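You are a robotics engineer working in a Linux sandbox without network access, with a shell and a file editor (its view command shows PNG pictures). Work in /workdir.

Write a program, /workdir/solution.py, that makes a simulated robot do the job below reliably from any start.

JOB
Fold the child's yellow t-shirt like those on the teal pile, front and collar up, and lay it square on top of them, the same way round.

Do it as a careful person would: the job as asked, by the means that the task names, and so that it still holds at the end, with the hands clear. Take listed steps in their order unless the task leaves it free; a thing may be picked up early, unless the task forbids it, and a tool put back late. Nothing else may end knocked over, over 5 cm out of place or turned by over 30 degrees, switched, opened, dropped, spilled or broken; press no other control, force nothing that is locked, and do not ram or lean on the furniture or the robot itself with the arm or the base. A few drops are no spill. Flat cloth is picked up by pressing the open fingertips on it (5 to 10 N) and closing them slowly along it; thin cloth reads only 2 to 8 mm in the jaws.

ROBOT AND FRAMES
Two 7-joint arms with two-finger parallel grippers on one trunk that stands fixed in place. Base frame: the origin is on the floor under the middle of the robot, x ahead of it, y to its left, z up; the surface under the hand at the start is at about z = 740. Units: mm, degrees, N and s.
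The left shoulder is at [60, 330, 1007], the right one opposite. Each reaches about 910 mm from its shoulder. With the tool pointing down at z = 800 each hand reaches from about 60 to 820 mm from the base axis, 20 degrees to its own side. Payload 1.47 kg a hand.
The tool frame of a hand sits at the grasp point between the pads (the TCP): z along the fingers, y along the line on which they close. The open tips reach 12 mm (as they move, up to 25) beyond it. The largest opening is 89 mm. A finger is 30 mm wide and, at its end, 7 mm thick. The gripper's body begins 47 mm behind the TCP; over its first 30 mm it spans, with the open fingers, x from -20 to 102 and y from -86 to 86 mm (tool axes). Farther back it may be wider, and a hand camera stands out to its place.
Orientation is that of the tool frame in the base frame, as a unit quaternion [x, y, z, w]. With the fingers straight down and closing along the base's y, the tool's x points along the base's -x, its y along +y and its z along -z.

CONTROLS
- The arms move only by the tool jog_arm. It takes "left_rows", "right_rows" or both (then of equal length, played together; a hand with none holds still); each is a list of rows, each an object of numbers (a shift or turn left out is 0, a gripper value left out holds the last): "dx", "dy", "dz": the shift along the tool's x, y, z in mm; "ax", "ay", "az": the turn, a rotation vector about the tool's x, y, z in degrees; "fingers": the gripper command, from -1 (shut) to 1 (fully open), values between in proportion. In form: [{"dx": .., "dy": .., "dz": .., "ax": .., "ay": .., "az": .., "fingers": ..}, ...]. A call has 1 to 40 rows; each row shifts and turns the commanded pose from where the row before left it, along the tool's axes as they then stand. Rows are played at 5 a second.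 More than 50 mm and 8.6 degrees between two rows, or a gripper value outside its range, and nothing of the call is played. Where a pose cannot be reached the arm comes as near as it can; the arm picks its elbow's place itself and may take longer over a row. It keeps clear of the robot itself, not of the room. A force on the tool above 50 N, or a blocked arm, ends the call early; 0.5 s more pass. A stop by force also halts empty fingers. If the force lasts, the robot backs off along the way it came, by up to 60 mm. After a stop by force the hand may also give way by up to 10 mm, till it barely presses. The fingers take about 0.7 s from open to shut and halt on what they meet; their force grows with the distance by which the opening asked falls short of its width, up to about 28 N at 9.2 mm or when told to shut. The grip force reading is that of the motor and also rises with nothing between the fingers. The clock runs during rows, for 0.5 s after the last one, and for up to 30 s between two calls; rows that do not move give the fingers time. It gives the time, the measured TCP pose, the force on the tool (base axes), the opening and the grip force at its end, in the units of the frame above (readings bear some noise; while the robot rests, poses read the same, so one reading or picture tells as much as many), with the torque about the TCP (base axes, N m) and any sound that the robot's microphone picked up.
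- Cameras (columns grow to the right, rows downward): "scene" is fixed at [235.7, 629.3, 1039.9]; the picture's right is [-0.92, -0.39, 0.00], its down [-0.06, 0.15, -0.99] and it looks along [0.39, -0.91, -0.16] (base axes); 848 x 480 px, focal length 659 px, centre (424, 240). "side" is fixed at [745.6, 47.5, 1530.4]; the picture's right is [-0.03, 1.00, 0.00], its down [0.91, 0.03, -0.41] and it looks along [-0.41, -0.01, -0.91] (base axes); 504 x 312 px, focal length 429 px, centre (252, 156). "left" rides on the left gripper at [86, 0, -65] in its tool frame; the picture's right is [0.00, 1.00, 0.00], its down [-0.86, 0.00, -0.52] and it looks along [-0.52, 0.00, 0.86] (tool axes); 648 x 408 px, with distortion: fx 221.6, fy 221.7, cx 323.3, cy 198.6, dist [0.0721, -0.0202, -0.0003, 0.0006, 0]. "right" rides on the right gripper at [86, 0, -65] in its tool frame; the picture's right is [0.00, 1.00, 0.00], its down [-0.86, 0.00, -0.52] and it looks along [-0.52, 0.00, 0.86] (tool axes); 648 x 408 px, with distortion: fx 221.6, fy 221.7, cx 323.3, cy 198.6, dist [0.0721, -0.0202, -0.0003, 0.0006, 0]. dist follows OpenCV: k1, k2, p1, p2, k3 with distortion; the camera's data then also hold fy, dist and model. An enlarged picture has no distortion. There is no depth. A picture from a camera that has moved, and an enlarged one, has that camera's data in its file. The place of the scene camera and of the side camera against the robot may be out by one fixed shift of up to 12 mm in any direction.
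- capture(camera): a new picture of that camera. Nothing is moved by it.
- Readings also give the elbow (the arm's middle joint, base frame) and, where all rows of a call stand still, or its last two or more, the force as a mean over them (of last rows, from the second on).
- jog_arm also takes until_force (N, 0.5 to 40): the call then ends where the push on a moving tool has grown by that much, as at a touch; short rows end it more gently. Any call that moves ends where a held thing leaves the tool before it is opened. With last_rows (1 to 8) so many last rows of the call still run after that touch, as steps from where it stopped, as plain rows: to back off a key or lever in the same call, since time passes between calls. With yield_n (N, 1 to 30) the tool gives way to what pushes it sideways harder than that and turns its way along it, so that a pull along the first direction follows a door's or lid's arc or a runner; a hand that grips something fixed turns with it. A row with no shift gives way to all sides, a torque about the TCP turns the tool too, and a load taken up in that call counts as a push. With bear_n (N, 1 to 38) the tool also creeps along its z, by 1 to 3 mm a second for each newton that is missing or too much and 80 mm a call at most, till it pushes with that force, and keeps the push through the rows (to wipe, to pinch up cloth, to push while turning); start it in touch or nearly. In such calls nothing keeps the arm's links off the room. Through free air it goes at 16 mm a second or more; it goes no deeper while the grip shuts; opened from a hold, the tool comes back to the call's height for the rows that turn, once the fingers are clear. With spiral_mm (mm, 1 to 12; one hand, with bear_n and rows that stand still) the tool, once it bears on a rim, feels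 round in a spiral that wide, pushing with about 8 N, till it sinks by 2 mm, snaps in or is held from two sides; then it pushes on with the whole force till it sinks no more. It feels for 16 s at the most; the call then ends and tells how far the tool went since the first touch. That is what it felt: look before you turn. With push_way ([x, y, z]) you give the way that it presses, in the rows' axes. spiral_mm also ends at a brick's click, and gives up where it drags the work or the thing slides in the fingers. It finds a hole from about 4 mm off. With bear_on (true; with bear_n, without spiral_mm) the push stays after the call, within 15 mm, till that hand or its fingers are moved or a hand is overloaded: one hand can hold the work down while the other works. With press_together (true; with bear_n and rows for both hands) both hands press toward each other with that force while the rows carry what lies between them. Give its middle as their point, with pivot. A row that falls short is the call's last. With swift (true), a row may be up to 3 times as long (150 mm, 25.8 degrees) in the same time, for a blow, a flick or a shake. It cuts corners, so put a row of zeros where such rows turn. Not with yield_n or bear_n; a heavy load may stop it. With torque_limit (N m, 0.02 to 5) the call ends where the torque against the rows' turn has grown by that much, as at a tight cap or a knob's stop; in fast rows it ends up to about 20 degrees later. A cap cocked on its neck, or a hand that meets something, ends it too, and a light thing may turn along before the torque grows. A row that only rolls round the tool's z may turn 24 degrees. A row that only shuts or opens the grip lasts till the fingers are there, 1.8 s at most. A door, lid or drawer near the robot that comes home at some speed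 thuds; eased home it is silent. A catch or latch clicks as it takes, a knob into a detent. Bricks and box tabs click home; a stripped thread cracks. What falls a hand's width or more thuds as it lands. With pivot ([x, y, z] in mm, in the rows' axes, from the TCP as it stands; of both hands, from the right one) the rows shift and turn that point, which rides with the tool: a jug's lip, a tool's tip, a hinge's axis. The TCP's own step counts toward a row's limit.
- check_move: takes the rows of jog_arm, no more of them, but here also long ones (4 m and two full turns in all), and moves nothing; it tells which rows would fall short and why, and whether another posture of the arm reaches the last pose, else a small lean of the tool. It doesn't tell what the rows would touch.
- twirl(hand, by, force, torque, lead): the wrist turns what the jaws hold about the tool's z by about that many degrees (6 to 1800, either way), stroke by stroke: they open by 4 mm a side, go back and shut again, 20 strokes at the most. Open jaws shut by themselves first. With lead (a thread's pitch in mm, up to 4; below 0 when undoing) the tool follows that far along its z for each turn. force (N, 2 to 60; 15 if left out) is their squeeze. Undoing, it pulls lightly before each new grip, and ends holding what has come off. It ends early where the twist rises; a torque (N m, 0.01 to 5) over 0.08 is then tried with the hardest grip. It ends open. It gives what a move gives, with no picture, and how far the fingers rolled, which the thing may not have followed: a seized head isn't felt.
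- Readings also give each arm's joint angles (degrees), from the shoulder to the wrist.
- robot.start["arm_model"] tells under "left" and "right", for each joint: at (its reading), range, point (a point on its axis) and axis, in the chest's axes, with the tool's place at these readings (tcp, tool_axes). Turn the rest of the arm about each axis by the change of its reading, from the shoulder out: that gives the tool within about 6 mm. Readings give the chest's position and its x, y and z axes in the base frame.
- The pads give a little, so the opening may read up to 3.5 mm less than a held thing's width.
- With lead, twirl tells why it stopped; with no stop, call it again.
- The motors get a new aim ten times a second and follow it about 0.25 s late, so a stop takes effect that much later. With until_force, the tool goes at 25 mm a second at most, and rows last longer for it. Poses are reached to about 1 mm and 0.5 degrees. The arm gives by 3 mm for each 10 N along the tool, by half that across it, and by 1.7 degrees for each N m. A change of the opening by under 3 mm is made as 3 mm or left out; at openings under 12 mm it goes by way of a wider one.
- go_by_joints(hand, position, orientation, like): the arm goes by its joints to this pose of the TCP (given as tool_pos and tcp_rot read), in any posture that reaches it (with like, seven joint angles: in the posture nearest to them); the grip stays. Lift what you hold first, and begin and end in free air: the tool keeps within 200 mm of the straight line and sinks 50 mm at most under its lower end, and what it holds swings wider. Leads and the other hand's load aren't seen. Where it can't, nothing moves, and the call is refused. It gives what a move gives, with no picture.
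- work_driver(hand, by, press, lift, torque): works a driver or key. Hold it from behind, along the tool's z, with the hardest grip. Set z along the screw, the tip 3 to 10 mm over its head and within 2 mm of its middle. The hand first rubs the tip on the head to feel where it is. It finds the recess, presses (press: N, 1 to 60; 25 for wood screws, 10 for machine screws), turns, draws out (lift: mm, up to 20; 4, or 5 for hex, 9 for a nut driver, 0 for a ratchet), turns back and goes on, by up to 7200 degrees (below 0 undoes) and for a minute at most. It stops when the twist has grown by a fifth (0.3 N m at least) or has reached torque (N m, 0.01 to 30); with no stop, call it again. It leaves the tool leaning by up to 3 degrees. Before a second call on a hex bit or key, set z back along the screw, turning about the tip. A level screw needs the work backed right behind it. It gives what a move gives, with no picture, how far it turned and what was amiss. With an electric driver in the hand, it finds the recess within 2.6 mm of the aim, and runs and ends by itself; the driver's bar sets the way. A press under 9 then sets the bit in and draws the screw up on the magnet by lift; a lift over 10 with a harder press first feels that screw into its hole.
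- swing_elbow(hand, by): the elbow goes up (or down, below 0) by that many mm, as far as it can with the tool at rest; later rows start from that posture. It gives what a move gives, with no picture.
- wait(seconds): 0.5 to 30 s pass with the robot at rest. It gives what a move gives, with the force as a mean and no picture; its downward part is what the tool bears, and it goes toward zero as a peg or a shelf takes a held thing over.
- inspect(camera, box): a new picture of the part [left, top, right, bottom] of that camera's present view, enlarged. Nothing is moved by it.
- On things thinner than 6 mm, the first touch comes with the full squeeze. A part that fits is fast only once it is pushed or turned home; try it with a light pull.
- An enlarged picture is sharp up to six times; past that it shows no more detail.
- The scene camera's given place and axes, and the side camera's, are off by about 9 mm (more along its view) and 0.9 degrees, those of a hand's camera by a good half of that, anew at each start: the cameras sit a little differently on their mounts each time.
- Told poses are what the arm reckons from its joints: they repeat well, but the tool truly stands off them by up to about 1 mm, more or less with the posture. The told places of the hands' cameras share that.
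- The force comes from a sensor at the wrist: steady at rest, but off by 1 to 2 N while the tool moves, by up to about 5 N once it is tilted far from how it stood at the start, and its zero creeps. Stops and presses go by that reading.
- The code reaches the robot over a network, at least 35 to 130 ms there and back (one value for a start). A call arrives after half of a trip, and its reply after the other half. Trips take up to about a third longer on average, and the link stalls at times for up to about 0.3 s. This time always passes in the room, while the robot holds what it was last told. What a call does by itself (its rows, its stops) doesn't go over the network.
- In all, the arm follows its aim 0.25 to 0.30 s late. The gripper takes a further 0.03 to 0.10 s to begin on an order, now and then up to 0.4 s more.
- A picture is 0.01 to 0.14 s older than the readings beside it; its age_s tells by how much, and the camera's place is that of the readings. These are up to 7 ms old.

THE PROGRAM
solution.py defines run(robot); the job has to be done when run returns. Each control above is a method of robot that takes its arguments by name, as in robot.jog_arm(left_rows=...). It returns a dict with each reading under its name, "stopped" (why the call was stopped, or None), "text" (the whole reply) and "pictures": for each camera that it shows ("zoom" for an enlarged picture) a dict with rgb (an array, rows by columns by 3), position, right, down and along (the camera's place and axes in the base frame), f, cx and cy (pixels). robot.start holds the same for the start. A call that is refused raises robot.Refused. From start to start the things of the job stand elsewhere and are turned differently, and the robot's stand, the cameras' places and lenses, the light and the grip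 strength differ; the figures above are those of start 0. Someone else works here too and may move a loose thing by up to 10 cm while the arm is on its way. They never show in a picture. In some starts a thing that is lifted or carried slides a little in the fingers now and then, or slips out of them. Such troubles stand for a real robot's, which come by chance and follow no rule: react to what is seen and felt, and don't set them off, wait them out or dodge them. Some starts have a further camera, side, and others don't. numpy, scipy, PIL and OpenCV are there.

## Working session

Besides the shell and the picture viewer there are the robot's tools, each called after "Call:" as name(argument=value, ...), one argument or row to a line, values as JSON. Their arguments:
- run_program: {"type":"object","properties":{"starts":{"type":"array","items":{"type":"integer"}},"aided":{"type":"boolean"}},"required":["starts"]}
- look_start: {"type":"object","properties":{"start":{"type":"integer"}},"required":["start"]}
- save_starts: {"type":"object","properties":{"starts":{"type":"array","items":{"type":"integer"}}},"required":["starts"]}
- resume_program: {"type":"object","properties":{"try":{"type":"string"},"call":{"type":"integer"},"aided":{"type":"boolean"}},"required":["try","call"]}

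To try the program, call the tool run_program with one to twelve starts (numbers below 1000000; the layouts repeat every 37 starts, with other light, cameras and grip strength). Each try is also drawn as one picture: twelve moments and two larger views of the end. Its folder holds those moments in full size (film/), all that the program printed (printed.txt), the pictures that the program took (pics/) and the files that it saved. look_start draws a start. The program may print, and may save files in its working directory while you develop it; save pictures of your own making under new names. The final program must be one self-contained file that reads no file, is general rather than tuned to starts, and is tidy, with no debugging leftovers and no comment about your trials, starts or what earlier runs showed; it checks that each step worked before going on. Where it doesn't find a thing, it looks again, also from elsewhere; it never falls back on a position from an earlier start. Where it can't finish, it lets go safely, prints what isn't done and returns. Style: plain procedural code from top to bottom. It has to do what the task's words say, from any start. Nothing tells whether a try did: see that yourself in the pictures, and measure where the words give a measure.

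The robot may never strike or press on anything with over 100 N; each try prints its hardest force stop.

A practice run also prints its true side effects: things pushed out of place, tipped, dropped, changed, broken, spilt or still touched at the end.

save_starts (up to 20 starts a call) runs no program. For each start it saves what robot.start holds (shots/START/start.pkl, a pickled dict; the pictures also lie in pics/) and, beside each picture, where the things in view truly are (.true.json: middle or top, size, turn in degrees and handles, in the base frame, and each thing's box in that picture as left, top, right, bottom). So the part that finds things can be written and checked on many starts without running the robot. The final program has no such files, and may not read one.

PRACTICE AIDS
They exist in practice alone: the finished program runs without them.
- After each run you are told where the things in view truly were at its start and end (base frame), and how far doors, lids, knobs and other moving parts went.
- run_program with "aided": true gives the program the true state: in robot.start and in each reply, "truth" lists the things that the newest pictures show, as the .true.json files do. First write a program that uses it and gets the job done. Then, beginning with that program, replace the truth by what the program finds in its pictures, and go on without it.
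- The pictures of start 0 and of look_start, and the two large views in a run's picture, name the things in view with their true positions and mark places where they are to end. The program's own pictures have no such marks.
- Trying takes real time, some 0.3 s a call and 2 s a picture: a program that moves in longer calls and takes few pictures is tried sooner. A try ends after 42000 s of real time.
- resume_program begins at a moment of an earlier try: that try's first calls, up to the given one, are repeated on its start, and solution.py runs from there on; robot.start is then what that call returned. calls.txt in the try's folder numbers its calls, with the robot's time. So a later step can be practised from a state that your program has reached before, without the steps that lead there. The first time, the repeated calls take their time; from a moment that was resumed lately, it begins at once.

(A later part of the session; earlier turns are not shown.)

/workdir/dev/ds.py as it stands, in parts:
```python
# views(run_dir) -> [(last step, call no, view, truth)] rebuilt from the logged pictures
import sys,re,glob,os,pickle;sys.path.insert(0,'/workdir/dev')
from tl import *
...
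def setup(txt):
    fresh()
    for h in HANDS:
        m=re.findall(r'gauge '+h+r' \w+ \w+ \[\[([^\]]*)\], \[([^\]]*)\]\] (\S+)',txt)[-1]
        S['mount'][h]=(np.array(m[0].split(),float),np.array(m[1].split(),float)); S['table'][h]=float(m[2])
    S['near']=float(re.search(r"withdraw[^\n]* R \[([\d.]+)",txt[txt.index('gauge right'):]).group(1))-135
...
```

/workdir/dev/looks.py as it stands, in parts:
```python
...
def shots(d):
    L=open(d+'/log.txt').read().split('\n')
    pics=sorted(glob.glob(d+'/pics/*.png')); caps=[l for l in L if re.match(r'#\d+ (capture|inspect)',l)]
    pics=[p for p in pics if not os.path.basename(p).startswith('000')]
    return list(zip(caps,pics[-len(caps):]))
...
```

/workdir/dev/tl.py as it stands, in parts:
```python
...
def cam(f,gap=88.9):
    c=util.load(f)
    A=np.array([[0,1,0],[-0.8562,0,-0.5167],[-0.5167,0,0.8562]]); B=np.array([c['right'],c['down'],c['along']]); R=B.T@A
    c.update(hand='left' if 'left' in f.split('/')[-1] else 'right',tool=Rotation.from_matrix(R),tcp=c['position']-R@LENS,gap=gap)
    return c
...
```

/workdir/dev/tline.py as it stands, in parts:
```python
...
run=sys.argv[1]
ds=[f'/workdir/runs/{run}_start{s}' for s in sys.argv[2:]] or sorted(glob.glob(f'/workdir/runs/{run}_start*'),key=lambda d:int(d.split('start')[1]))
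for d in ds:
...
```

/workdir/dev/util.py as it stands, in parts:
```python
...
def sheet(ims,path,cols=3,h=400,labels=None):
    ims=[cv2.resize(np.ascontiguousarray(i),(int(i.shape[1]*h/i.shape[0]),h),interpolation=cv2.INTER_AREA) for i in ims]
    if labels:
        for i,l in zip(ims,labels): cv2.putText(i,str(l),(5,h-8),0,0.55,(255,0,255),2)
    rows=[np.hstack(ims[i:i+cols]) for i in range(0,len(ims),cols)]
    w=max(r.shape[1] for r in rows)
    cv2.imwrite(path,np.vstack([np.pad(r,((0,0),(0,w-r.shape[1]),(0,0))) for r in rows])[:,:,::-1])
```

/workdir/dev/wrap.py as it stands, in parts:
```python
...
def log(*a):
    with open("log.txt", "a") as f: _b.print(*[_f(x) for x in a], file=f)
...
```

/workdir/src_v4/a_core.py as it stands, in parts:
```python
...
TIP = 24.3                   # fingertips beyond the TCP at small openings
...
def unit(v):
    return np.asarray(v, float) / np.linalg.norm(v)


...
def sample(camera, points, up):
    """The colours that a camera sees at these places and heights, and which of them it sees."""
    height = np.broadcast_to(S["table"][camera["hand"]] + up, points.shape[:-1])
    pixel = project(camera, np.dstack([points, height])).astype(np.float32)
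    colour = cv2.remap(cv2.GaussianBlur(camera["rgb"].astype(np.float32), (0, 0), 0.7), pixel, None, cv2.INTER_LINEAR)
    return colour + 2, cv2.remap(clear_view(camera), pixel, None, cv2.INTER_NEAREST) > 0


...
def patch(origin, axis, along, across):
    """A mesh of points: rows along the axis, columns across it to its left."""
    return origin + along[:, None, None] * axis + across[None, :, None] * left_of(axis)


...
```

View /workdir/view/a.png

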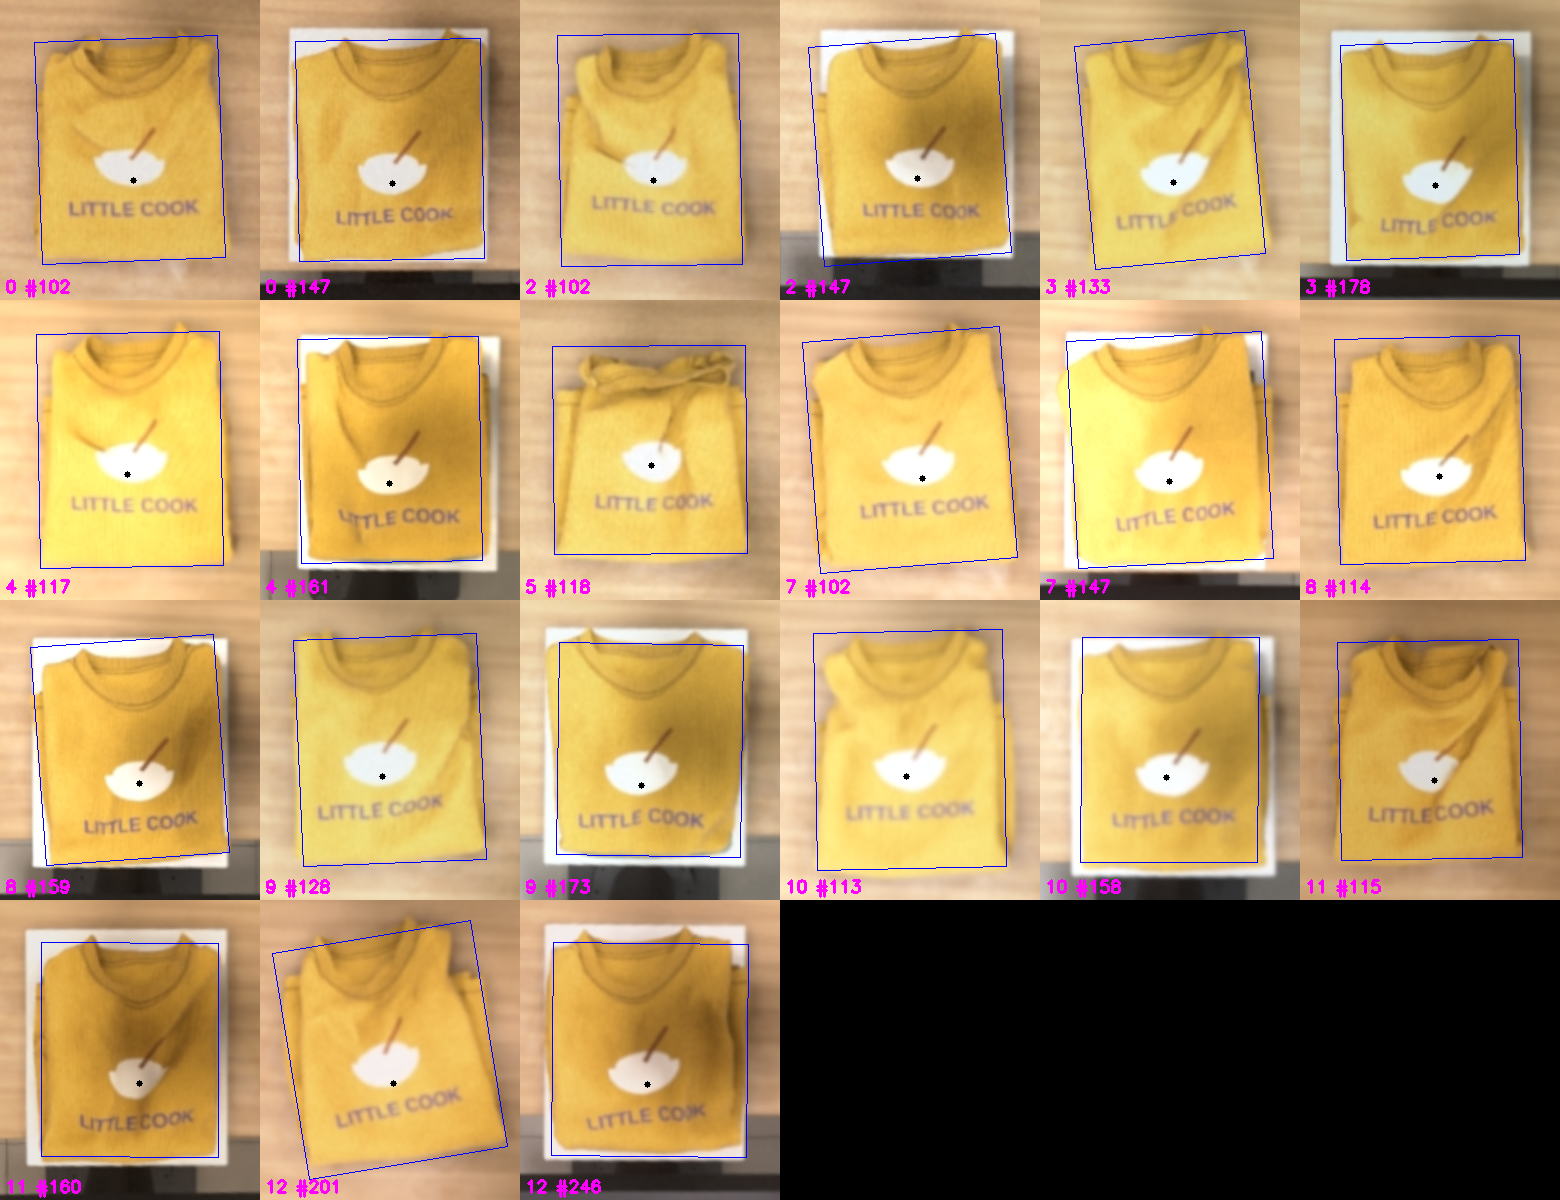

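```bash
cd /workdir && for s in 3 12; do echo == $s; grep -n -B6 "PRINT Setback in flatten" runs/016_start$s/log.txt | cut -c1-330; done; echo == 1; awk '/= strip/{c++} c>=1 && c<=2' runs/016_start1/log.txt | cut -c1-330 | head -50
```

```text
== 3
91-#61 capture left ['shoot', 'faces_robot'] gap 2.4
92-#62 capture right ['shoot', 'faces_robot'] gap 2.4
93-= faces_robot True
94-#63 t=136.7 jog_arm ['spread', 'flatten'] L [163.0, 231.8, 836.4] w2.4 F[0.1, 0.0, -0.1] R [163.0, -236.5, 840.5] w2.4 F[0.0, 0.2, 0.0] 
95-   !! left hand out of reach, approached as far as the arm can: row 26 (row 26: joint 2, 4 at its end (1 is at the shoulder); short by 21.0 mm and 0.0 degrees)
96-   !! right hand out of reach, approached as far as the arm can: row 26 (row 26: joint 2, 4 at its end (1 is at the shoulder); short by 26.0 mm and 0.0 degrees)
97:PRINT Setback in flatten: the way is blocked.
== 12
88-#59 capture left ['shoot', 'faces_robot'] gap 2.8
89-#60 capture right ['shoot', 'faces_robot'] gap 2.5
90-= faces_robot True
91-#61 t=135.9 jog_arm ['spread', 'flatten'] L [200.5, 236.4, 794.7] w2.8 F[0.4, -0.4, 0.0] R [197.1, -236.4, 797.2] w2.5 F[0.1, 0.3, 0.0] 
92-   !! left hand out of reach, approached as far as the arm can: row 26 (row 26: joint 2, 4 at its end (1 is at the shoulder); short by 9.0 mm and 0.0 degrees)
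93-   !! right hand out of reach, approached as far as the arm can: row 26 (row 26: joint 2, 4 at its end (1 is at the shoulder); short by 12.0 mm and 0.0 degrees)
94:PRINT Setback in flatten: the way is blocked.
== 1
= strip {middle: [467.3 -11.3], axis: [1.000 -0.011], length: 436.8, width: 179.0, sticks out: 14.1, filled: 0.978, neck: 5.9}
STEP pinch [fold_and_stack] [left, right]
#119 t=249.8 jog_arm ['pinch', 'fold_in_half'] L [274.4, 67.0, 840.1] w36.3 F[-0.1, 0.2, 0.2] R [277.5, -85.8, 840.5] w35.5 F[-0.1, 0.0, 0.9] 
#120 capture left ['shoot', 'pinch'] gap 36.3
= edge_distance 18.5
#121 capture right ['shoot', 'pinch'] gap 35.5
= edge_distance 15.5
#122 t=251.2 jog_arm ['pinch', 'fold_in_half'] L [274.7, 65.1, 785.9] w36.3 F[0.1, 0.2, 0.4] R [280.3, -83.4, 786.2] w35.5 F[-0.2, -0.4, 0.6] 
#123 t=255.5 jog_arm ['pinch', 'fold_in_half'] L [293.7, 60.5, 770.3] w7.4 F[-2.3, 0.0, 7.8] R [298.3, -78.9, 769.5] w7.0 F[-1.7, -0.3, 8.3] 
#124 t=256.8 jog_arm ['fold_in_half', 'fold_and_stack'] L [326.6, 61.1, 839.8] w0.0 F[-0.3, 0.3, 0.1] R [330.5, -81.0, 838.1] w6.2 F[-0.4, -0.3, 0.4] stopped in row 4 (left hand): the held thing left the tool; the commanded pose is now the measured one
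PRINT Setback in fold_in_half: the cloth slipped from the fingers.
STEP set_down
#125 t=259.8 jog_arm ['let_go', 'set_down'] L [326.9, 61.0, 882.6] w33.9 F[-0.2, 0.1, 0.2] 
#126 t=264.7 jog_arm ['withdraw', 'set_down'] L [344.7, 149.6, 1155.7] w88.9 F[-0.3, 0.4, 0.2] 
#127 t=266.0 jog_arm ['set_down', 'fold_and_stack'] R [298.3, -79.1, 806.6] w6.2 F[-0.3, -0.1, 0.5] 
#128 t=268.1 jog_arm ['set_down', 'fold_and_stack'] R [298.0, -78.8, 774.5] w6.6 F[-0.4, -0.2, 1.5] 
#129 t=271.0 jog_arm ['let_go', 'set_down'] R [298.3, -79.0, 818.1] w33.5 F[-0.1, -0.5, 0.5] 
#130 t=275.9 jog_arm ['withdraw', 'set_down'] R [345.3, -151.1, 1154.0] w88.9 F[-0.1, -0.1, 0.2] 
#131 t=277.2 jog_arm ['withdraw', 'look'] L [344.7, 149.5, 1155.8] w88.9 F[0.0, 0.2, 0.4] R [344.6, -150.2, 1155.7] w88.9 F[-0.3, -0.3, 0.3] 
#132 capture left ['shoot', 'look'] gap 88.9
#133 capture right ['shoot', 'look'] gap 88.9
= strip {middle: [469.0 -11.9], axis: [1.000 0.006], length: 431.0, width: 177.0, sticks out: 12.1, filled: 0.981, neck: 4.1}
STEP pinch [fold_and_stack] [left, right]
#134 t=286.7 jog_arm ['pinch', 'fold_in_half'] L [282.3, 60.1, 840.5] w36.3 F[0.0, 0.5, 0.3] R [290.3, -84.2, 841.0] w35.9 F[-0.4, -0.5, 0.8] 
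#135 capture left ['shoot', 'pinch'] gap 36.3
= edge_distance 15.5
#136 capture right ['shoot', 'pinch'] gap 35.9
= edge_distance 4.5
#137 t=288.4 jog_arm ['pinch', 'fold_in_half'] L [285.6, 60.3, 785.9] w36.3 F[-0.2, 0.3, 0.4] R [304.3, -86.8, 786.4] w35.9 F[-0.1, 0.2, 0.8] 
#138 t=292.6 jog_arm ['pinch', 'fold_in_half'] L [303.4, 55.6, 770.7] w8.2 F[-1.9, 0.3, 7.3] R [322.5, -82.4, 769.8] w7.0 F[-2.3, -1.0, 6.9] 
#139 t=295.9 jog_arm ['fold_in_half', 'fold_and_stack'] L [388.6, 57.4, 868.7] w3.1 F[-0.5, -0.1, 0.4] R [410.5, -82.5, 869.2] w6.6 F[-0.3, 0.1, 0.3] 
   !! left hand out of reach, approached as far as the arm can: row 7 (row 7: the arm would meet the other arm; short by 14.0 mm and 0.0 degrees)
PRINT Setback in fold_in_half: the way is blocked.
STEP set_down
#140 t=297.8 jog_arm ['set_down', 'fold_and_stack'] L [303.2, 56.4, 816.2] w3.1 F[-0.1, 0.2, 0.3] R [322.4, -82.9, 815.1] w6.6 F[-0.4, -0.1, 0.8] 
#141 t=300.3 jog_arm ['set_down', 'fold_and_stack'] L [303.3, 55.7, 776.2] w3.1 F[-0.1, -0.1, 1.3] R [321.9, -82.5, 774.3] w6.6 F[-0.3, -0.5, 0.8] 
#142 t=303.0 jog_arm ['let_go', 'set_down'] L [303.4, 56.6, 819.1] w34.3 F[-0.2, 0.4, 0.1] R [322.0, -81.9, 817.7] w33.9 F[-0.2, -0.3, 0.6] 
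#143 t=308.1 jog_arm ['withdraw', 'set_down'] L [344.8, 150.0, 1154.5] w88.9 F[-0.1, 0.2, 0.4] R [345.7, -149.7, 1155.3] w88.9 F[-0.3, -0.4, 0.5] 
#144 t=309.4 jog_arm ['withdraw', 'look'] L [344.6, 149.7, 1155.6] w88.9 F[0.0, 0.4, 0.1] R [344.9, -149.9, 1155.2] w88.9 F[-0.1, -0.3, 0.4] 
#145 capture left ['shoot', 'look'] gap 88.9
#146 capture right ['shoot', 'look'] gap 88.9
```

```bash
cd /workdir && awk '/= centre_line/{c++} c==2' runs/016_start12/log.txt | grep -v "withdraw\|capture" | cut -c1-260 | head -64; grep "= near\|gauge" runs/016_start12/log.txt | grep -v "^#"
```

```text
= centre_line [[663.0 -2.2], [-1.000 -0.004], 319.0]
= rumple 0.158
STEP pinch [fold_and_stack] [right, left]
#85 t=188.7 jog_arm ['pinch', 'fold_side'] L [642.2, -140.4, 834.0] w25.5 F[0.1, 0.1, -0.3] R [330.3, -229.5, 833.9] w25.5 F[0.1, 0.0, 0.1] 
= edge_distance 14.5
= edge_distance 19.5
#88 t=190.1 jog_arm ['pinch', 'fold_side'] L [640.9, -143.3, 779.1] w25.5 F[0.0, 0.1, 0.5] R [331.9, -229.7, 778.5] w25.5 F[0.1, -0.1, 0.1] 
#89 t=193.9 jog_arm ['pinch', 'fold_side'] L [645.8, -133.0, 770.4] w2.0 F[0.3, -1.6, 5.9] R [335.9, -215.6, 768.7] w0.0 F[-2.7, -2.8, 15.0] 
#90 t=196.2 jog_arm ['pinch', 'fold_side'] R [330.1, -229.4, 832.2] w26.0 F[0.2, -0.2, 0.0] 
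= edge_distance 17.5
#92 t=197.4 jog_arm ['pinch', 'fold_side'] R [331.4, -223.3, 778.8] w26.0 F[0.1, -0.1, -0.1] 
#93 t=201.2 jog_arm ['pinch', 'fold_side'] R [336.1, -209.8, 768.9] w0.0 F[-2.7, -1.5, 15.8] 
PRINT Setback in fold_side: the fingers closed on nothing.
STEP set_down
#94 t=204.0 jog_arm ['let_go', 'set_down'] R [335.0, -210.8, 811.7] w33.6 F[0.3, -0.2, -0.1] 
#96 t=207.6 jog_arm ['set_down', 'fold_and_stack'] L [645.5, -131.2, 770.5] w2.0 F[-0.2, -0.5, 2.7] 
#97 t=208.4 jog_arm ['set_down', 'fold_and_stack'] L [645.5, -131.0, 770.5] w2.0 F[-0.1, -0.6, 2.8] 
#98 t=211.4 jog_arm ['let_go', 'set_down'] L [645.5, -131.0, 813.2] w33.6 F[-0.1, 0.2, 0.2] 
STEP pinch [fold_and_stack] [right, left]
#103 t=220.1 jog_arm ['pinch', 'fold_side'] L [645.0, -137.6, 833.4] w26.3 F[0.3, 0.3, 0.5] R [333.4, -227.3, 833.1] w25.5 F[0.3, 0.0, 0.1] 
= edge_distance 16.5
= edge_distance 20.5
#106 t=221.5 jog_arm ['pinch', 'fold_side'] L [643.4, -145.5, 778.9] w26.3 F[0.2, -0.1, 0.2] R [333.8, -228.9, 778.6] w25.5 F[0.2, -0.1, 0.0] 
#107 t=225.9 jog_arm ['pinch', 'fold_side'] L [648.4, -133.6, 769.9] w2.5 F[-0.4, -1.0, 6.7] R [338.7, -216.2, 768.2] w0.0 F[-4.3, -0.7, 19.2] 
#108 t=227.7 jog_arm ['pinch', 'fold_side'] R [332.0, -229.5, 832.2] w25.5 F[0.2, -0.2, -0.1] 
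= edge_distance 15.5
#110 t=229.1 jog_arm ['pinch', 'fold_side'] R [333.9, -221.9, 778.0] w25.5 F[0.3, -0.3, 0.1] 
#111 t=232.9 jog_arm ['pinch', 'fold_side'] R [337.1, -208.0, 768.8] w0.8 F[1.0, -1.3, 5.5] 
PRINT Setback in fold_side: the fingers closed on nothing.
STEP set_down
#112 t=234.4 jog_arm ['set_down', 'fold_and_stack'] L [648.0, -132.2, 770.2] w2.5 F[0.5, -0.1, 3.0] R [336.3, -208.9, 773.0] w0.0 F[0.3, -0.1, 0.1] 
#113 t=235.2 jog_arm ['set_down', 'fold_and_stack'] L [647.9, -132.2, 770.2] w2.5 F[0.5, -0.1, 2.9] R [336.5, -208.8, 774.1] w0.0 F[0.1, -0.3, 0.0] 
#114 t=238.2 jog_arm ['let_go', 'set_down'] L [647.7, -131.3, 813.6] w33.9 F[-0.1, 0.3, 0.8] R [336.2, -209.2, 817.6] w33.9 F[0.2, 0.0, -0.1] 
STEP pinch [fold_and_stack] [right, left]
#119 t=247.2 jog_arm ['pinch', 'fold_side'] L [647.5, -125.6, 831.1] w25.5 F[0.2, 0.3, 0.4] R [340.7, -231.0, 833.4] w26.3 F[0.3, -0.4, 0.2] 
= edge_distance 16.5
= edge_distance 16.5
#122 t=249.4 jog_arm ['pinch', 'fold_side'] L [644.3, -134.1, 778.8] w25.5 F[0.1, 0.1, 0.8] R [341.9, -230.8, 777.8] w26.3 F[0.1, -0.1, 0.1] 
#123 t=253.2 jog_arm ['pinch', 'fold_side'] L [648.7, -122.5, 770.2] w3.9 F[-0.4, -2.0, 6.1] R [345.8, -217.8, 768.9] w1.1 F[-2.6, -1.0, 13.2] 
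#124 t=256.0 jog_arm ['fold_side', 'fold_and_stack'] L [651.7, -70.9, 779.4] w3.9 F[0.2, -0.1, 0.8] R [344.9, -54.8, 861.1] w0.0 F[0.2, -0.3, 0.0] 
PRINT Setback in fold_side: the cloth slipped from the fingers.
STEP set_down
#125 t=258.8 jog_arm ['let_go', 'set_down'] R [344.4, -55.8, 905.2] w33.9 F[0.3, -0.3, 0.1] 
#127 t=262.2 jog_arm ['set_down', 'fold_and_stack'] L [652.2, -74.1, 787.8] w3.9 F[0.0, -0.1, 0.3] 
#128 t=263.0 jog_arm ['set_down', 'fold_and_stack'] L [652.3, -73.9, 784.8] w3.9 F[0.6, -0.1, 0.6] 
#129 t=265.8 jog_arm ['let_go', 'set_down'] L [652.0, -74.4, 826.3] w33.9 F[0.0, -0.2, 0.2] 
STEP pinch [fold_and_stack] [right]
#134 t=272.8 jog_arm ['pinch', 'fold_side'] R [366.1, -224.0, 834.1] w25.5 F[0.2, -0.2, 0.1] 
= edge_distance 16.5
#136 t=274.2 jog_arm ['pinch', 'fold_side'] R [365.7, -224.6, 778.0] w25.5 F[0.1, -0.2, -0.1] 
#137 t=278.0 jog_arm ['pinch', 'fold_side'] R [370.1, -212.3, 768.9] w0.3 F[0.5, -1.9, 7.3] 
#138 t=280.3 jog_arm ['pinch', 'fold_side'] R [364.7, -225.3, 832.3] w26.0 F[0.3, -0.2, 0.1] 
= edge_distance 12.5
#140 t=281.6 jog_arm ['pinch', 'fold_side'] R [365.9, -213.5, 778.7] w26.0 F[0.1, -0.2, 0.3] 
#141 t=285.4 jog_arm ['pinch', 'fold_side'] R [369.6, -202.0, 769.1] w0.8 F[-0.4, -2.6, 8.7] 
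PRINT Setback in fold_side: the fingers closed on nothing.
STEP set_down
#143 t=287.6 jog_arm ['set_down', 'fold_and_stack'] R [368.0, -201.9, 772.4] w0.8 F[0.4, -0.6, 0.2] 
#144 t=288.4 jog_arm ['set_down', 'fold_and_stack'] R [367.8, -201.8, 774.3] w0.8 F[0.2, -0.3, 0.2] 
#145 t=291.2 jog_arm ['let_go', 'set_down'] R [367.8, -201.7, 818.0] w33.6 F[0.3, -0.2, 0.1] 
PRINT The shirt has to be spread again: fold_side did not succeed.
= find_hem {middle: [670.5 31.1], axis: [-0.998 -0.062], width: 246.3, misfit: 2.9, length: 431.9}
= shows_front False
gauge left True True [[9.8 3.3 -12.5], [0.002 -0.000 -0.002]] 741.3
gauge right True True [[-3.6 -5.8 0.877], [0.005 -0.000 -0.005]] 741.1
= near 244.0 0.000 [183.0, 218.0]
```

```bash
cd /workdir && cat > dev/pv.py <<'EOF'
# pinch views: pv.py RUN step hand [starts] -> top view from the hovering hand with the place where the fingers closed
import sys;sys.path.insert(0,'/workdir/dev')
from ds import *
run,step,hands=sys.argv[1:4]
ds=[f'/workdir/runs/{run}_start{s}' for s in sys.argv[4:]] or sorted(glob.glob(f'/workdir/runs/{run}_start*'),key=lambda d:int(d.split('start')[1]))
ims=[];labs=[];K=int(os.environ.get('K',99));R=int(os.environ.get('R',70))
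for d in ds:
    txt=open(d+'/log.txt').read(); setup(txt); L=txt.split('\n'); F={l.split()[0]:f for l,f in looks.shots(d)}
    cur=None;k=0
    for i,l in enumerate(L):
        m=re.search(r"jog_arm \['pinch', '(\w+)'\]",l)
        if m: cur=m[1]
        m=re.match(r"(#\d+) capture (\w+) \['shoot', 'pinch'\] gap (\S+)",l)
        if m and cur==step and m[2][0].upper() in hands:
            H=m[2][0].upper(); nxt=[x for x in L[i:i+12] if "jog_arm ['pinch'" in x and f' {H} [' in x]
            got=[re.search(H+r' \[([^\]]*)\] w(\S+) F\[([^\]]*)\]',x) for x in nxt]
            j=[n for n,g in enumerate(got) if float(g[2])<15]
            if not j or j[0]==0: continue
            lo,sh=got[j[0]-1],got[j[0]]
            c=cam(F[m[1]],float(m[3])); z=c['tool'].apply([0,0,TIP])[:2]
            p0=np.array(eval(lo[1]))[:2]+z; p1=np.array(eval(sh[1]))[:2]+z
            if os.environ.get('XMAX') and p0[0]>float(os.environ['XMAX']): continue
            if os.environ.get('XMIN') and p0[0]<float(os.environ['XMIN']): continue
            k+=1
            if k>K: break
            G=patch(p0,np.array([1.,0]),np.arange(R,-R,-.5),np.arange(R,-R,-.5)); im=sample(c,G,4)[0].clip(0,255).astype(np.uint8)
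            px=lambda p:(int(2*(R-(p[1]-p0[1]))),int(2*(R-(p[0]-p0[0]))))
            ex=unit(c['tool'].apply([1,0,0])[:2]); ey=unit(c['tool'].apply([0,1,0])[:2]); g=float(lo[2])/2
            for s in(-1,1): cv2.line(im,px(p0+s*g*ey-15*ex),px(p0+s*g*ey+15*ex),(0,0,255),1)
            cv2.line(im,px(p1-15*ex),px(p1+15*ex),(255,0,0),1)
            ims.append(im);labs.append(f"{d.split('start')[1]} {m[1]} {H} w{sh[2]} F{eval(sh[3])[2]:.0f}")
util.sheet(ims,'/workdir/view/a.png',int(os.environ.get('N',7)),int(os.environ.get('H',220)),labs)
EOF
rm -f view/*.png; XMAX=480 K=9 python dev/pv.py 016 fold_side LR
```

```text
(no output)
```

View /workdir/view/a.png

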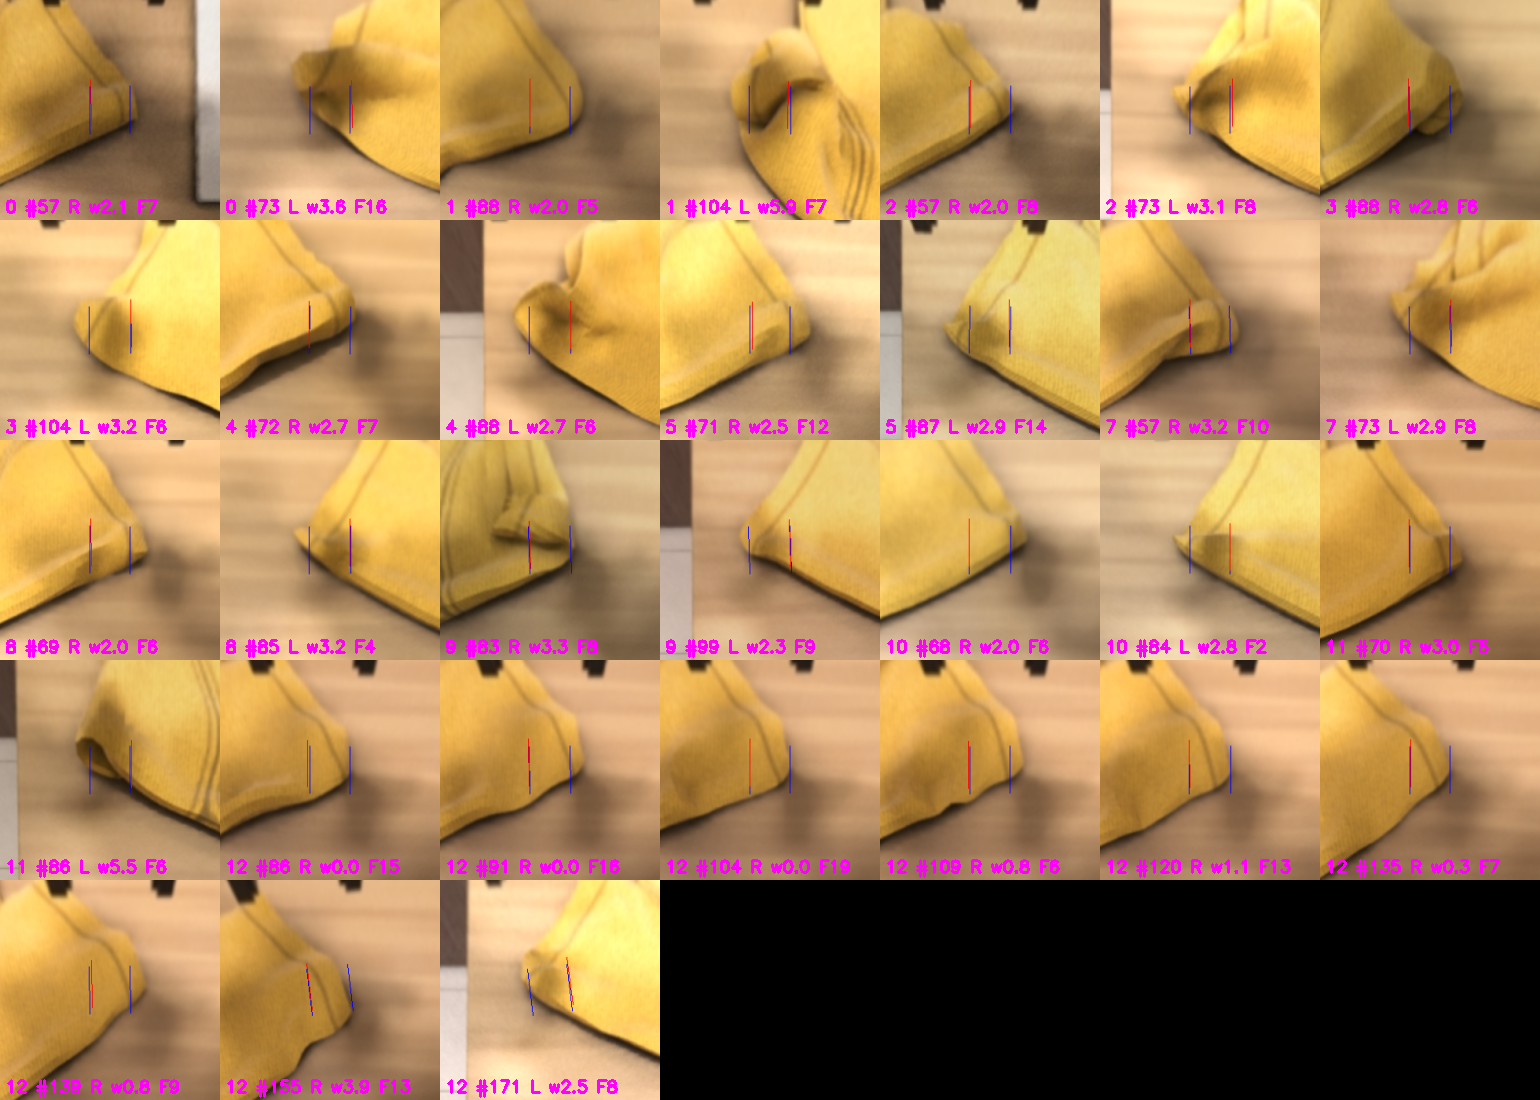

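```bash
cd /workdir && rm -f view/*.png; K=4 N=8 H=195 R=55 python dev/pv.py 016 fold_in_half LR; grep -h "meet the other" runs/01[456]*/log.txt | wc -l; grep -B2 "meet the other" runs/01[456]*/log.txt | grep "jog_arm" | cut -c1-210; for s in 0 2 3 4 5 7 8 9 10 11 12; do grep "jog_arm \['fold_in_half'" runs/016_start$s/log.txt | cut -d']' -f2- | cut -c1-150; done
```

```text
2
runs/016_start1/log.txt-#138 t=292.6 jog_arm ['pinch', 'fold_in_half'] L [303.4, 55.6, 770.7] w8.2 F[-1.9, 0.3, 7.3] R [322.5, -82.4, 769.8] w7.0 F[-2.3, -1.0, 6.9] 
runs/016_start1/log.txt-#139 t=295.9 jog_arm ['fold_in_half', 'fold_and_stack'] L [388.6, 57.4, 868.7] w3.1 F[-0.5, -0.1, 0.4] R [410.5, -82.5, 869.2] w6.6 F[-0.3, 0.1, 0.3] 
runs/016_start1/log.txt-#164 t=357.6 jog_arm ['pinch', 'fold_in_half'] L [318.9, 57.5, 771.8] w7.4 F[-0.7, -0.3, 2.2] R [326.8, -90.1, 769.1] w7.0 F[-0.5, -0.1, 2.6] stopped in row 18 (left hand): the arm was b
runs/016_start1/log.txt-#165 t=359.5 jog_arm ['fold_in_half', 'fold_and_stack'] L [385.5, 59.6, 860.2] w3.9 F[-0.2, -0.1, -0.1] R [404.3, -88.4, 867.5] w3.9 F[-0.2, -0.6, 0.6] 
 L [687.7, 94.9, 785.6] w3.6 F[-0.3, -0.2, 1.2] R [701.2, -50.1, 784.2] w2.3 F[-0.1, 0.3, 1.6] 
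 L [706.3, 65.6, 785.0] w2.5 F[-0.1, -0.3, 0.5] R [715.0, -75.9, 784.4] w4.5 F[-0.2, 0.3, 0.8] 
 L [699.8, 74.3, 783.4] w1.2 F[0.1, -0.1, 0.3] R [687.7, -62.1, 784.9] w5.6 F[0.2, 0.4, 0.6] 
 L [711.6, 42.2, 787.0] w3.6 F[-1.2, -1.3, 0.9] R [714.8, -99.0, 784.2] w4.8 F[0.4, 0.4, 0.9] 
 L [700.9, 73.2, 787.6] w2.9 F[-0.1, -0.8, 0.3] R [687.3, -70.5, 787.2] w7.2 F[-0.5, 0.6, 1.1] 
 L [678.7, 93.1, 786.5] w2.9 F[0.5, -0.5, 0.4] R [705.7, -56.6, 786.5] w6.5 F[-0.8, 1.1, 1.3] 
 L [715.9, 67.7, 783.8] w2.0 F[0.0, -0.2, 0.3] R [713.3, -67.9, 787.1] w5.2 F[0.5, 0.4, 1.0] 
 L [757.3, 56.4, 784.5] w2.0 F[0.2, -0.9, -0.3] R [743.0, -82.4, 783.0] w4.3 F[0.1, 0.1, 1.8] 
 L [721.5, 70.4, 785.0] w2.8 F[-0.1, -0.7, 0.7] R [716.6, -69.8, 783.5] w4.8 F[-0.3, 0.1, 0.6] 
 L [700.5, 56.5, 785.7] w2.2 F[0.1, -0.1, 0.5] R [712.0, -79.0, 783.9] w3.3 F[-0.1, 0.1, 1.2] 
 L [669.8, 100.0, 786.6] w3.1 F[-0.1, -0.4, 1.5] R [682.5, -45.4, 786.6] w4.8 F[0.1, 0.2, 0.7] 
```

View /workdir/view/a.png

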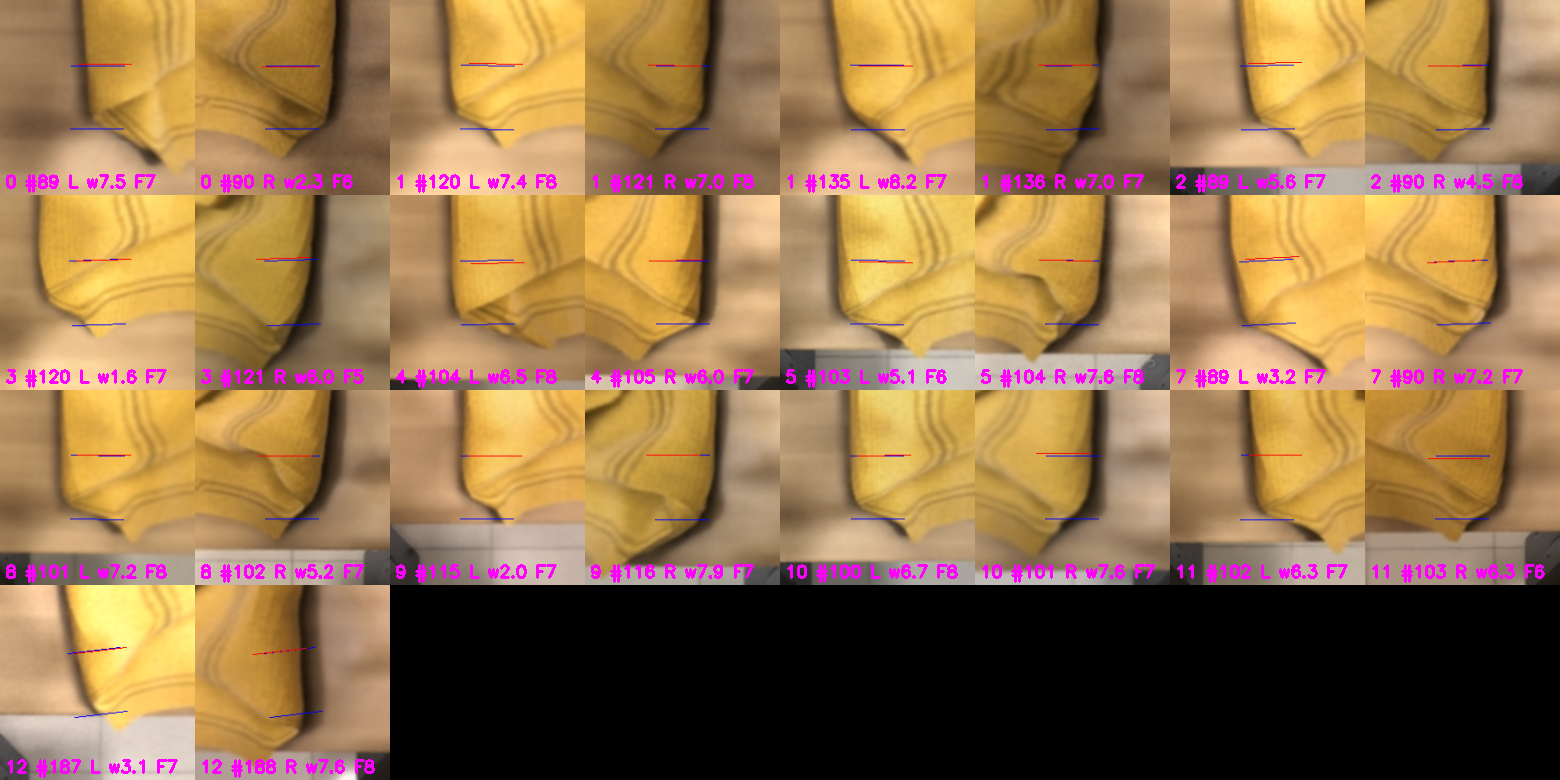

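```bash
cd /workdir && sed -n '/^#146/,/^#167/p' runs/016_start1/log.txt | grep -v "withdraw\|capture" | cut -c1-420; head -c 600 runs/016_start1/calls.txt; echo; sed -n '/= strip/,/AGAIN\|spread again/p' runs/016_start5/log.txt | head -14 | cut -c1-260; cat dev/kin.py | head -40
```

```text
= strip {middle: [472.1 -11.8], axis: [1.000 0.017], length: 419.0, width: 181.0, sticks out: 7.9, filled: 0.970, neck: 3.9}
STEP pinch [fold_and_stack] [left, right]
#147 t=318.0 jog_arm ['pinch', 'fold_in_half'] L [303.9, 60.9, 841.1] w35.9 F[-0.1, 0.2, 0.2] R [303.6, -89.8, 840.4] w36.3 F[-0.5, 0.0, 0.6] 
= edge_distance 24.5
= edge_distance 15.5
#150 t=319.6 jog_arm ['pinch', 'fold_in_half'] L [296.9, 60.7, 785.8] w35.9 F[-0.2, 0.3, 0.4] R [305.2, -90.5, 786.8] w36.3 F[-0.4, -0.5, 0.9] 
#151 t=323.7 jog_arm ['pinch', 'fold_in_half'] L [314.4, 59.0, 771.2] w7.0 F[-0.8, 0.5, 1.6] R [321.2, -86.7, 769.3] w3.5 F[-0.7, -0.6, 2.6] stopped in row 18 (left hand): the arm was blocked (forearm on the other arm); the commanded pose is now the measured one
#152 t=325.4 jog_arm ['fold_in_half', 'fold_and_stack'] L [365.1, 59.8, 851.9] w3.5 F[-0.2, 0.1, 0.3] R [380.1, -85.7, 856.1] w3.5 F[-0.3, -0.3, 0.4] 
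   !! left hand out of reach, approached as far as the arm can: row 5 (row 5: the arm would meet the robot's body; short by 11.0 mm and 0.0 degrees)
PRINT Setback in fold_in_half: the way is blocked.
STEP set_down
#153 t=327.1 jog_arm ['set_down', 'fold_and_stack'] L [314.2, 59.8, 816.2] w3.5 F[0.0, 0.1, 0.2] R [321.6, -87.3, 813.7] w3.5 F[-0.3, -0.6, 0.4] 
#154 t=329.4 jog_arm ['set_down', 'fold_and_stack'] L [314.0, 59.4, 776.7] w3.5 F[-0.4, 0.2, 1.0] R [321.5, -86.8, 774.3] w3.5 F[-0.5, -0.1, 0.7] 
#155 t=336.9 jog_arm ['let_go', 'set_down'] L [313.9, 58.9, 819.7] w33.5 F[0.0, 0.3, 0.3] R [321.2, -86.4, 818.0] w33.5 F[-0.2, -0.5, 0.5] 
= strip {middle: [475.4 -12.1], axis: [1.000 0.025], length: 412.0, width: 183.0, sticks out: 5.7, filled: 0.972, neck: 3.4}
STEP pinch [fold_and_stack] [left, right]
#160 t=351.8 jog_arm ['pinch', 'fold_in_half'] L [302.0, 61.5, 841.2] w35.9 F[-0.1, 0.2, 0.3] R [305.5, -93.4, 841.0] w35.9 F[-0.2, -0.9, 0.8] 
= edge_distance 21.5
= edge_distance 15.5
#163 t=353.4 jog_arm ['pinch', 'fold_in_half'] L [300.1, 59.6, 785.5] w35.9 F[-0.1, 0.1, 0.2] R [309.8, -92.3, 786.1] w35.9 F[-0.3, -0.4, 1.0] 
#164 t=357.6 jog_arm ['pinch', 'fold_in_half'] L [318.9, 57.5, 771.8] w7.4 F[-0.7, -0.3, 2.2] R [326.8, -90.1, 769.1] w7.0 F[-0.5, -0.1, 2.6] stopped in row 18 (left hand): the arm was blocked (forearm on the other arm); the commanded pose is now the measured one
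#165 t=359.5 jog_arm ['fold_in_half', 'fold_and_stack'] L [385.5, 59.6, 860.2] w3.9 F[-0.2, -0.1, -0.1] R [404.3, -88.4, 867.5] w3.9 F[-0.2, -0.6, 0.6] 
   !! left hand out of reach, approached as far as the arm can: row 6 (row 6: the arm would meet the other arm; short by 14.0 mm and 0.0 degrees)
PRINT Setback in fold_in_half: the way is blocked.
STEP set_down
#166 t=361.4 jog_arm ['set_down', 'fold_and_stack'] L [317.6, 57.7, 817.5] w3.9 F[-0.2, -0.3, 0.1] R [326.0, -90.9, 813.8] w3.9 F[-0.2, -0.1, 0.9] 
#167 t=363.9 jog_arm ['set_down', 'fold_and_stack'] L [317.5, 57.2, 776.7] w3.9 F[-0.5, 0.2, 0.9] R [326.2, -90.5, 774.0] w3.9 F[-0.6, -0.5, 0.9] 
1 1.7 s go_by_joints
2 3.4 s go_by_joints
3 4.7 s jog_arm
4 4.8 s capture
5 5.0 s capture
6 7.4 s jog_arm
7 7.5 s capture
8 8.8 s jog_arm
9 9.0 s capture
10 10.3 s jog_arm
11 12.3 s jog_arm
12 15.2 s jog_arm
13 17.5 s jog_arm
14 17.7 s capture
15 19.0 s jog_arm
16 19.1 s capture
17 20.4 s jog_arm
18 22.4 s jog_arm
19 25.3 s jog_arm
20 28.5 s jog_arm
21 28.6 s capture
22 29.8 s jog_arm
23 30.1 s capture
24 33.2 s jog_arm
25 33.3 s capture
26 33.5 s capture
27 40.5 s jog_arm
28 40.6 s capture
29 40.8 s capture
30 42.1 s jog_arm
31 47.6 s jog_arm
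32 50.6 s jog_arm
33 57.1 s jog_arm
34 58.6 s jog_
= strip {middle: [471.3 2.7], axis: [1.000 -0.013], length: 432.6, width: 181.0, sticks out: 6.1, filled: 0.987, neck: 7.1}
STEP pinch [fold_and_stack] [left, right]
#102 t=205.1 jog_arm ['pinch', 'fold_in_half'] L [286.9, 80.6, 840.7] w35.9 F[-0.4, -0.1, 0.0] R [284.8, -70.5, 841.0] w35.9 F[-0.9, 0.1, 0.4] 
#103 capture left ['shoot', 'pinch'] gap 35.9
= edge_distance 17.5
#104 capture right ['shoot', 'pinch'] gap 35.9
= edge_distance 7.5
#105 t=206.5 jog_arm ['pinch', 'fold_in_half'] L [286.4, 80.4, 785.6] w35.9 F[-0.4, -0.3, 0.3] R [295.7, -69.9, 786.4] w35.9 F[-0.7, 0.5, 0.5] 
#106 t=210.7 jog_arm ['pinch', 'fold_in_half'] L [303.5, 75.8, 770.9] w5.1 F[-2.0, -0.1, 5.8] R [313.5, -66.1, 770.2] w7.6 F[-2.6, 0.8, 8.1] 
#107 t=216.9 jog_arm ['fold_in_half', 'fold_and_stack'] L [700.9, 73.2, 787.6] w2.9 F[-0.1, -0.8, 0.3] R [687.3, -70.5, 787.2] w7.2 F[-0.5, 0.6, 1.1] 
#108 t=220.9 jog_arm ['let_go', 'fold_in_half'] L [757.7, 73.4, 830.0] w33.6 F[-0.1, 0.0, 0.1] R [746.7, -71.7, 830.2] w33.6 F[-0.7, 0.2, 0.5] 
#109 t=227.3 jog_arm ['withdraw', 'look'] L [381.1, 150.4, 1156.5] w88.7 F[-0.3, -0.5, -0.2] R [381.4, -152.6, 1155.0] w88.7 F[-0.2, 0.2, 0.3] 
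#110 t=230.9 go_by_joints ['reset_posture', 'withdraw'] L [380.6, 150.6, 1155.9] w88.7 F[-0.1, -0.5, -0.1] 
#111 t=234.7 go_by_joints ['reset_posture', 'withdraw'] R [381.3, -149.9, 1156.0] w88.7 F[-0.4, 0.2, 0.4] 
import pickle,numpy as np
from scipy.spatial.transform import Rotation as Rot
M=pickle.load(open('/workdir/shots/0/start.pkl','rb'))['arm_model']
CH=np.array([0,0,1007.])
def fk(h,q,full=False):
    m=M[h]; R=np.eye(3); t=np.zeros(3); pts=[];axs=[]
    for a,p,d in zip(np.array(m['axis']),np.array(m['point']),np.radians(np.array(q)-m['at'])):
        a=a/np.linalg.norm(a)
        pts.append(R@p+t+CH); axs.append(R@a)
        Q=Rot.from_rotvec(a*d).as_matrix()
        t=t+R@(p-Q@p); R=R@Q
    p=R@np.array(m['tcp'])+t+CH; T=R@np.array(m['tool_axes']).T
    return (p,T,np.array(pts),np.array(axs)) if full else (p,T)
def ik(h,p,R,q0,it=60):
    q=np.array(q0,float); rg=np.array(M[h]['range'])
    for i in range(it):
        x,T,pts,axs=fk(h,q,True)
        e=np.r_[(p-x)/300,Rot.from_matrix(R.as_matrix()@T.T).as_rotvec()]
        if np.linalg.norm(e)<1e-3: break
        J=np.vstack([np.cross(axs,x-pts).T/300,axs.T])
        dq=J.T@np.linalg.solve(J@J.T+0.003*np.eye(6),e)
        dq*=min(1,0.3/np.abs(dq).max())
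        q=np.clip(q+np.degrees(dq),rg[:,0],rg[:,1])
    return q,np.linalg.norm(e[:3])*300,np.degrees(np.linalg.norm(e[3:]))
if __name__=='__main__':
    np.set_printoptions(precision=1,suppress=True)
    print(fk('left',[36.7, 30.1, -10.3, 23.0, 6.5, 127.0, -148.3]))
    for h in ('left','right'):
        p,T,pts,axs=fk(h,np.zeros(7),True); print(p,T,pts,axs,sep='\n')
```

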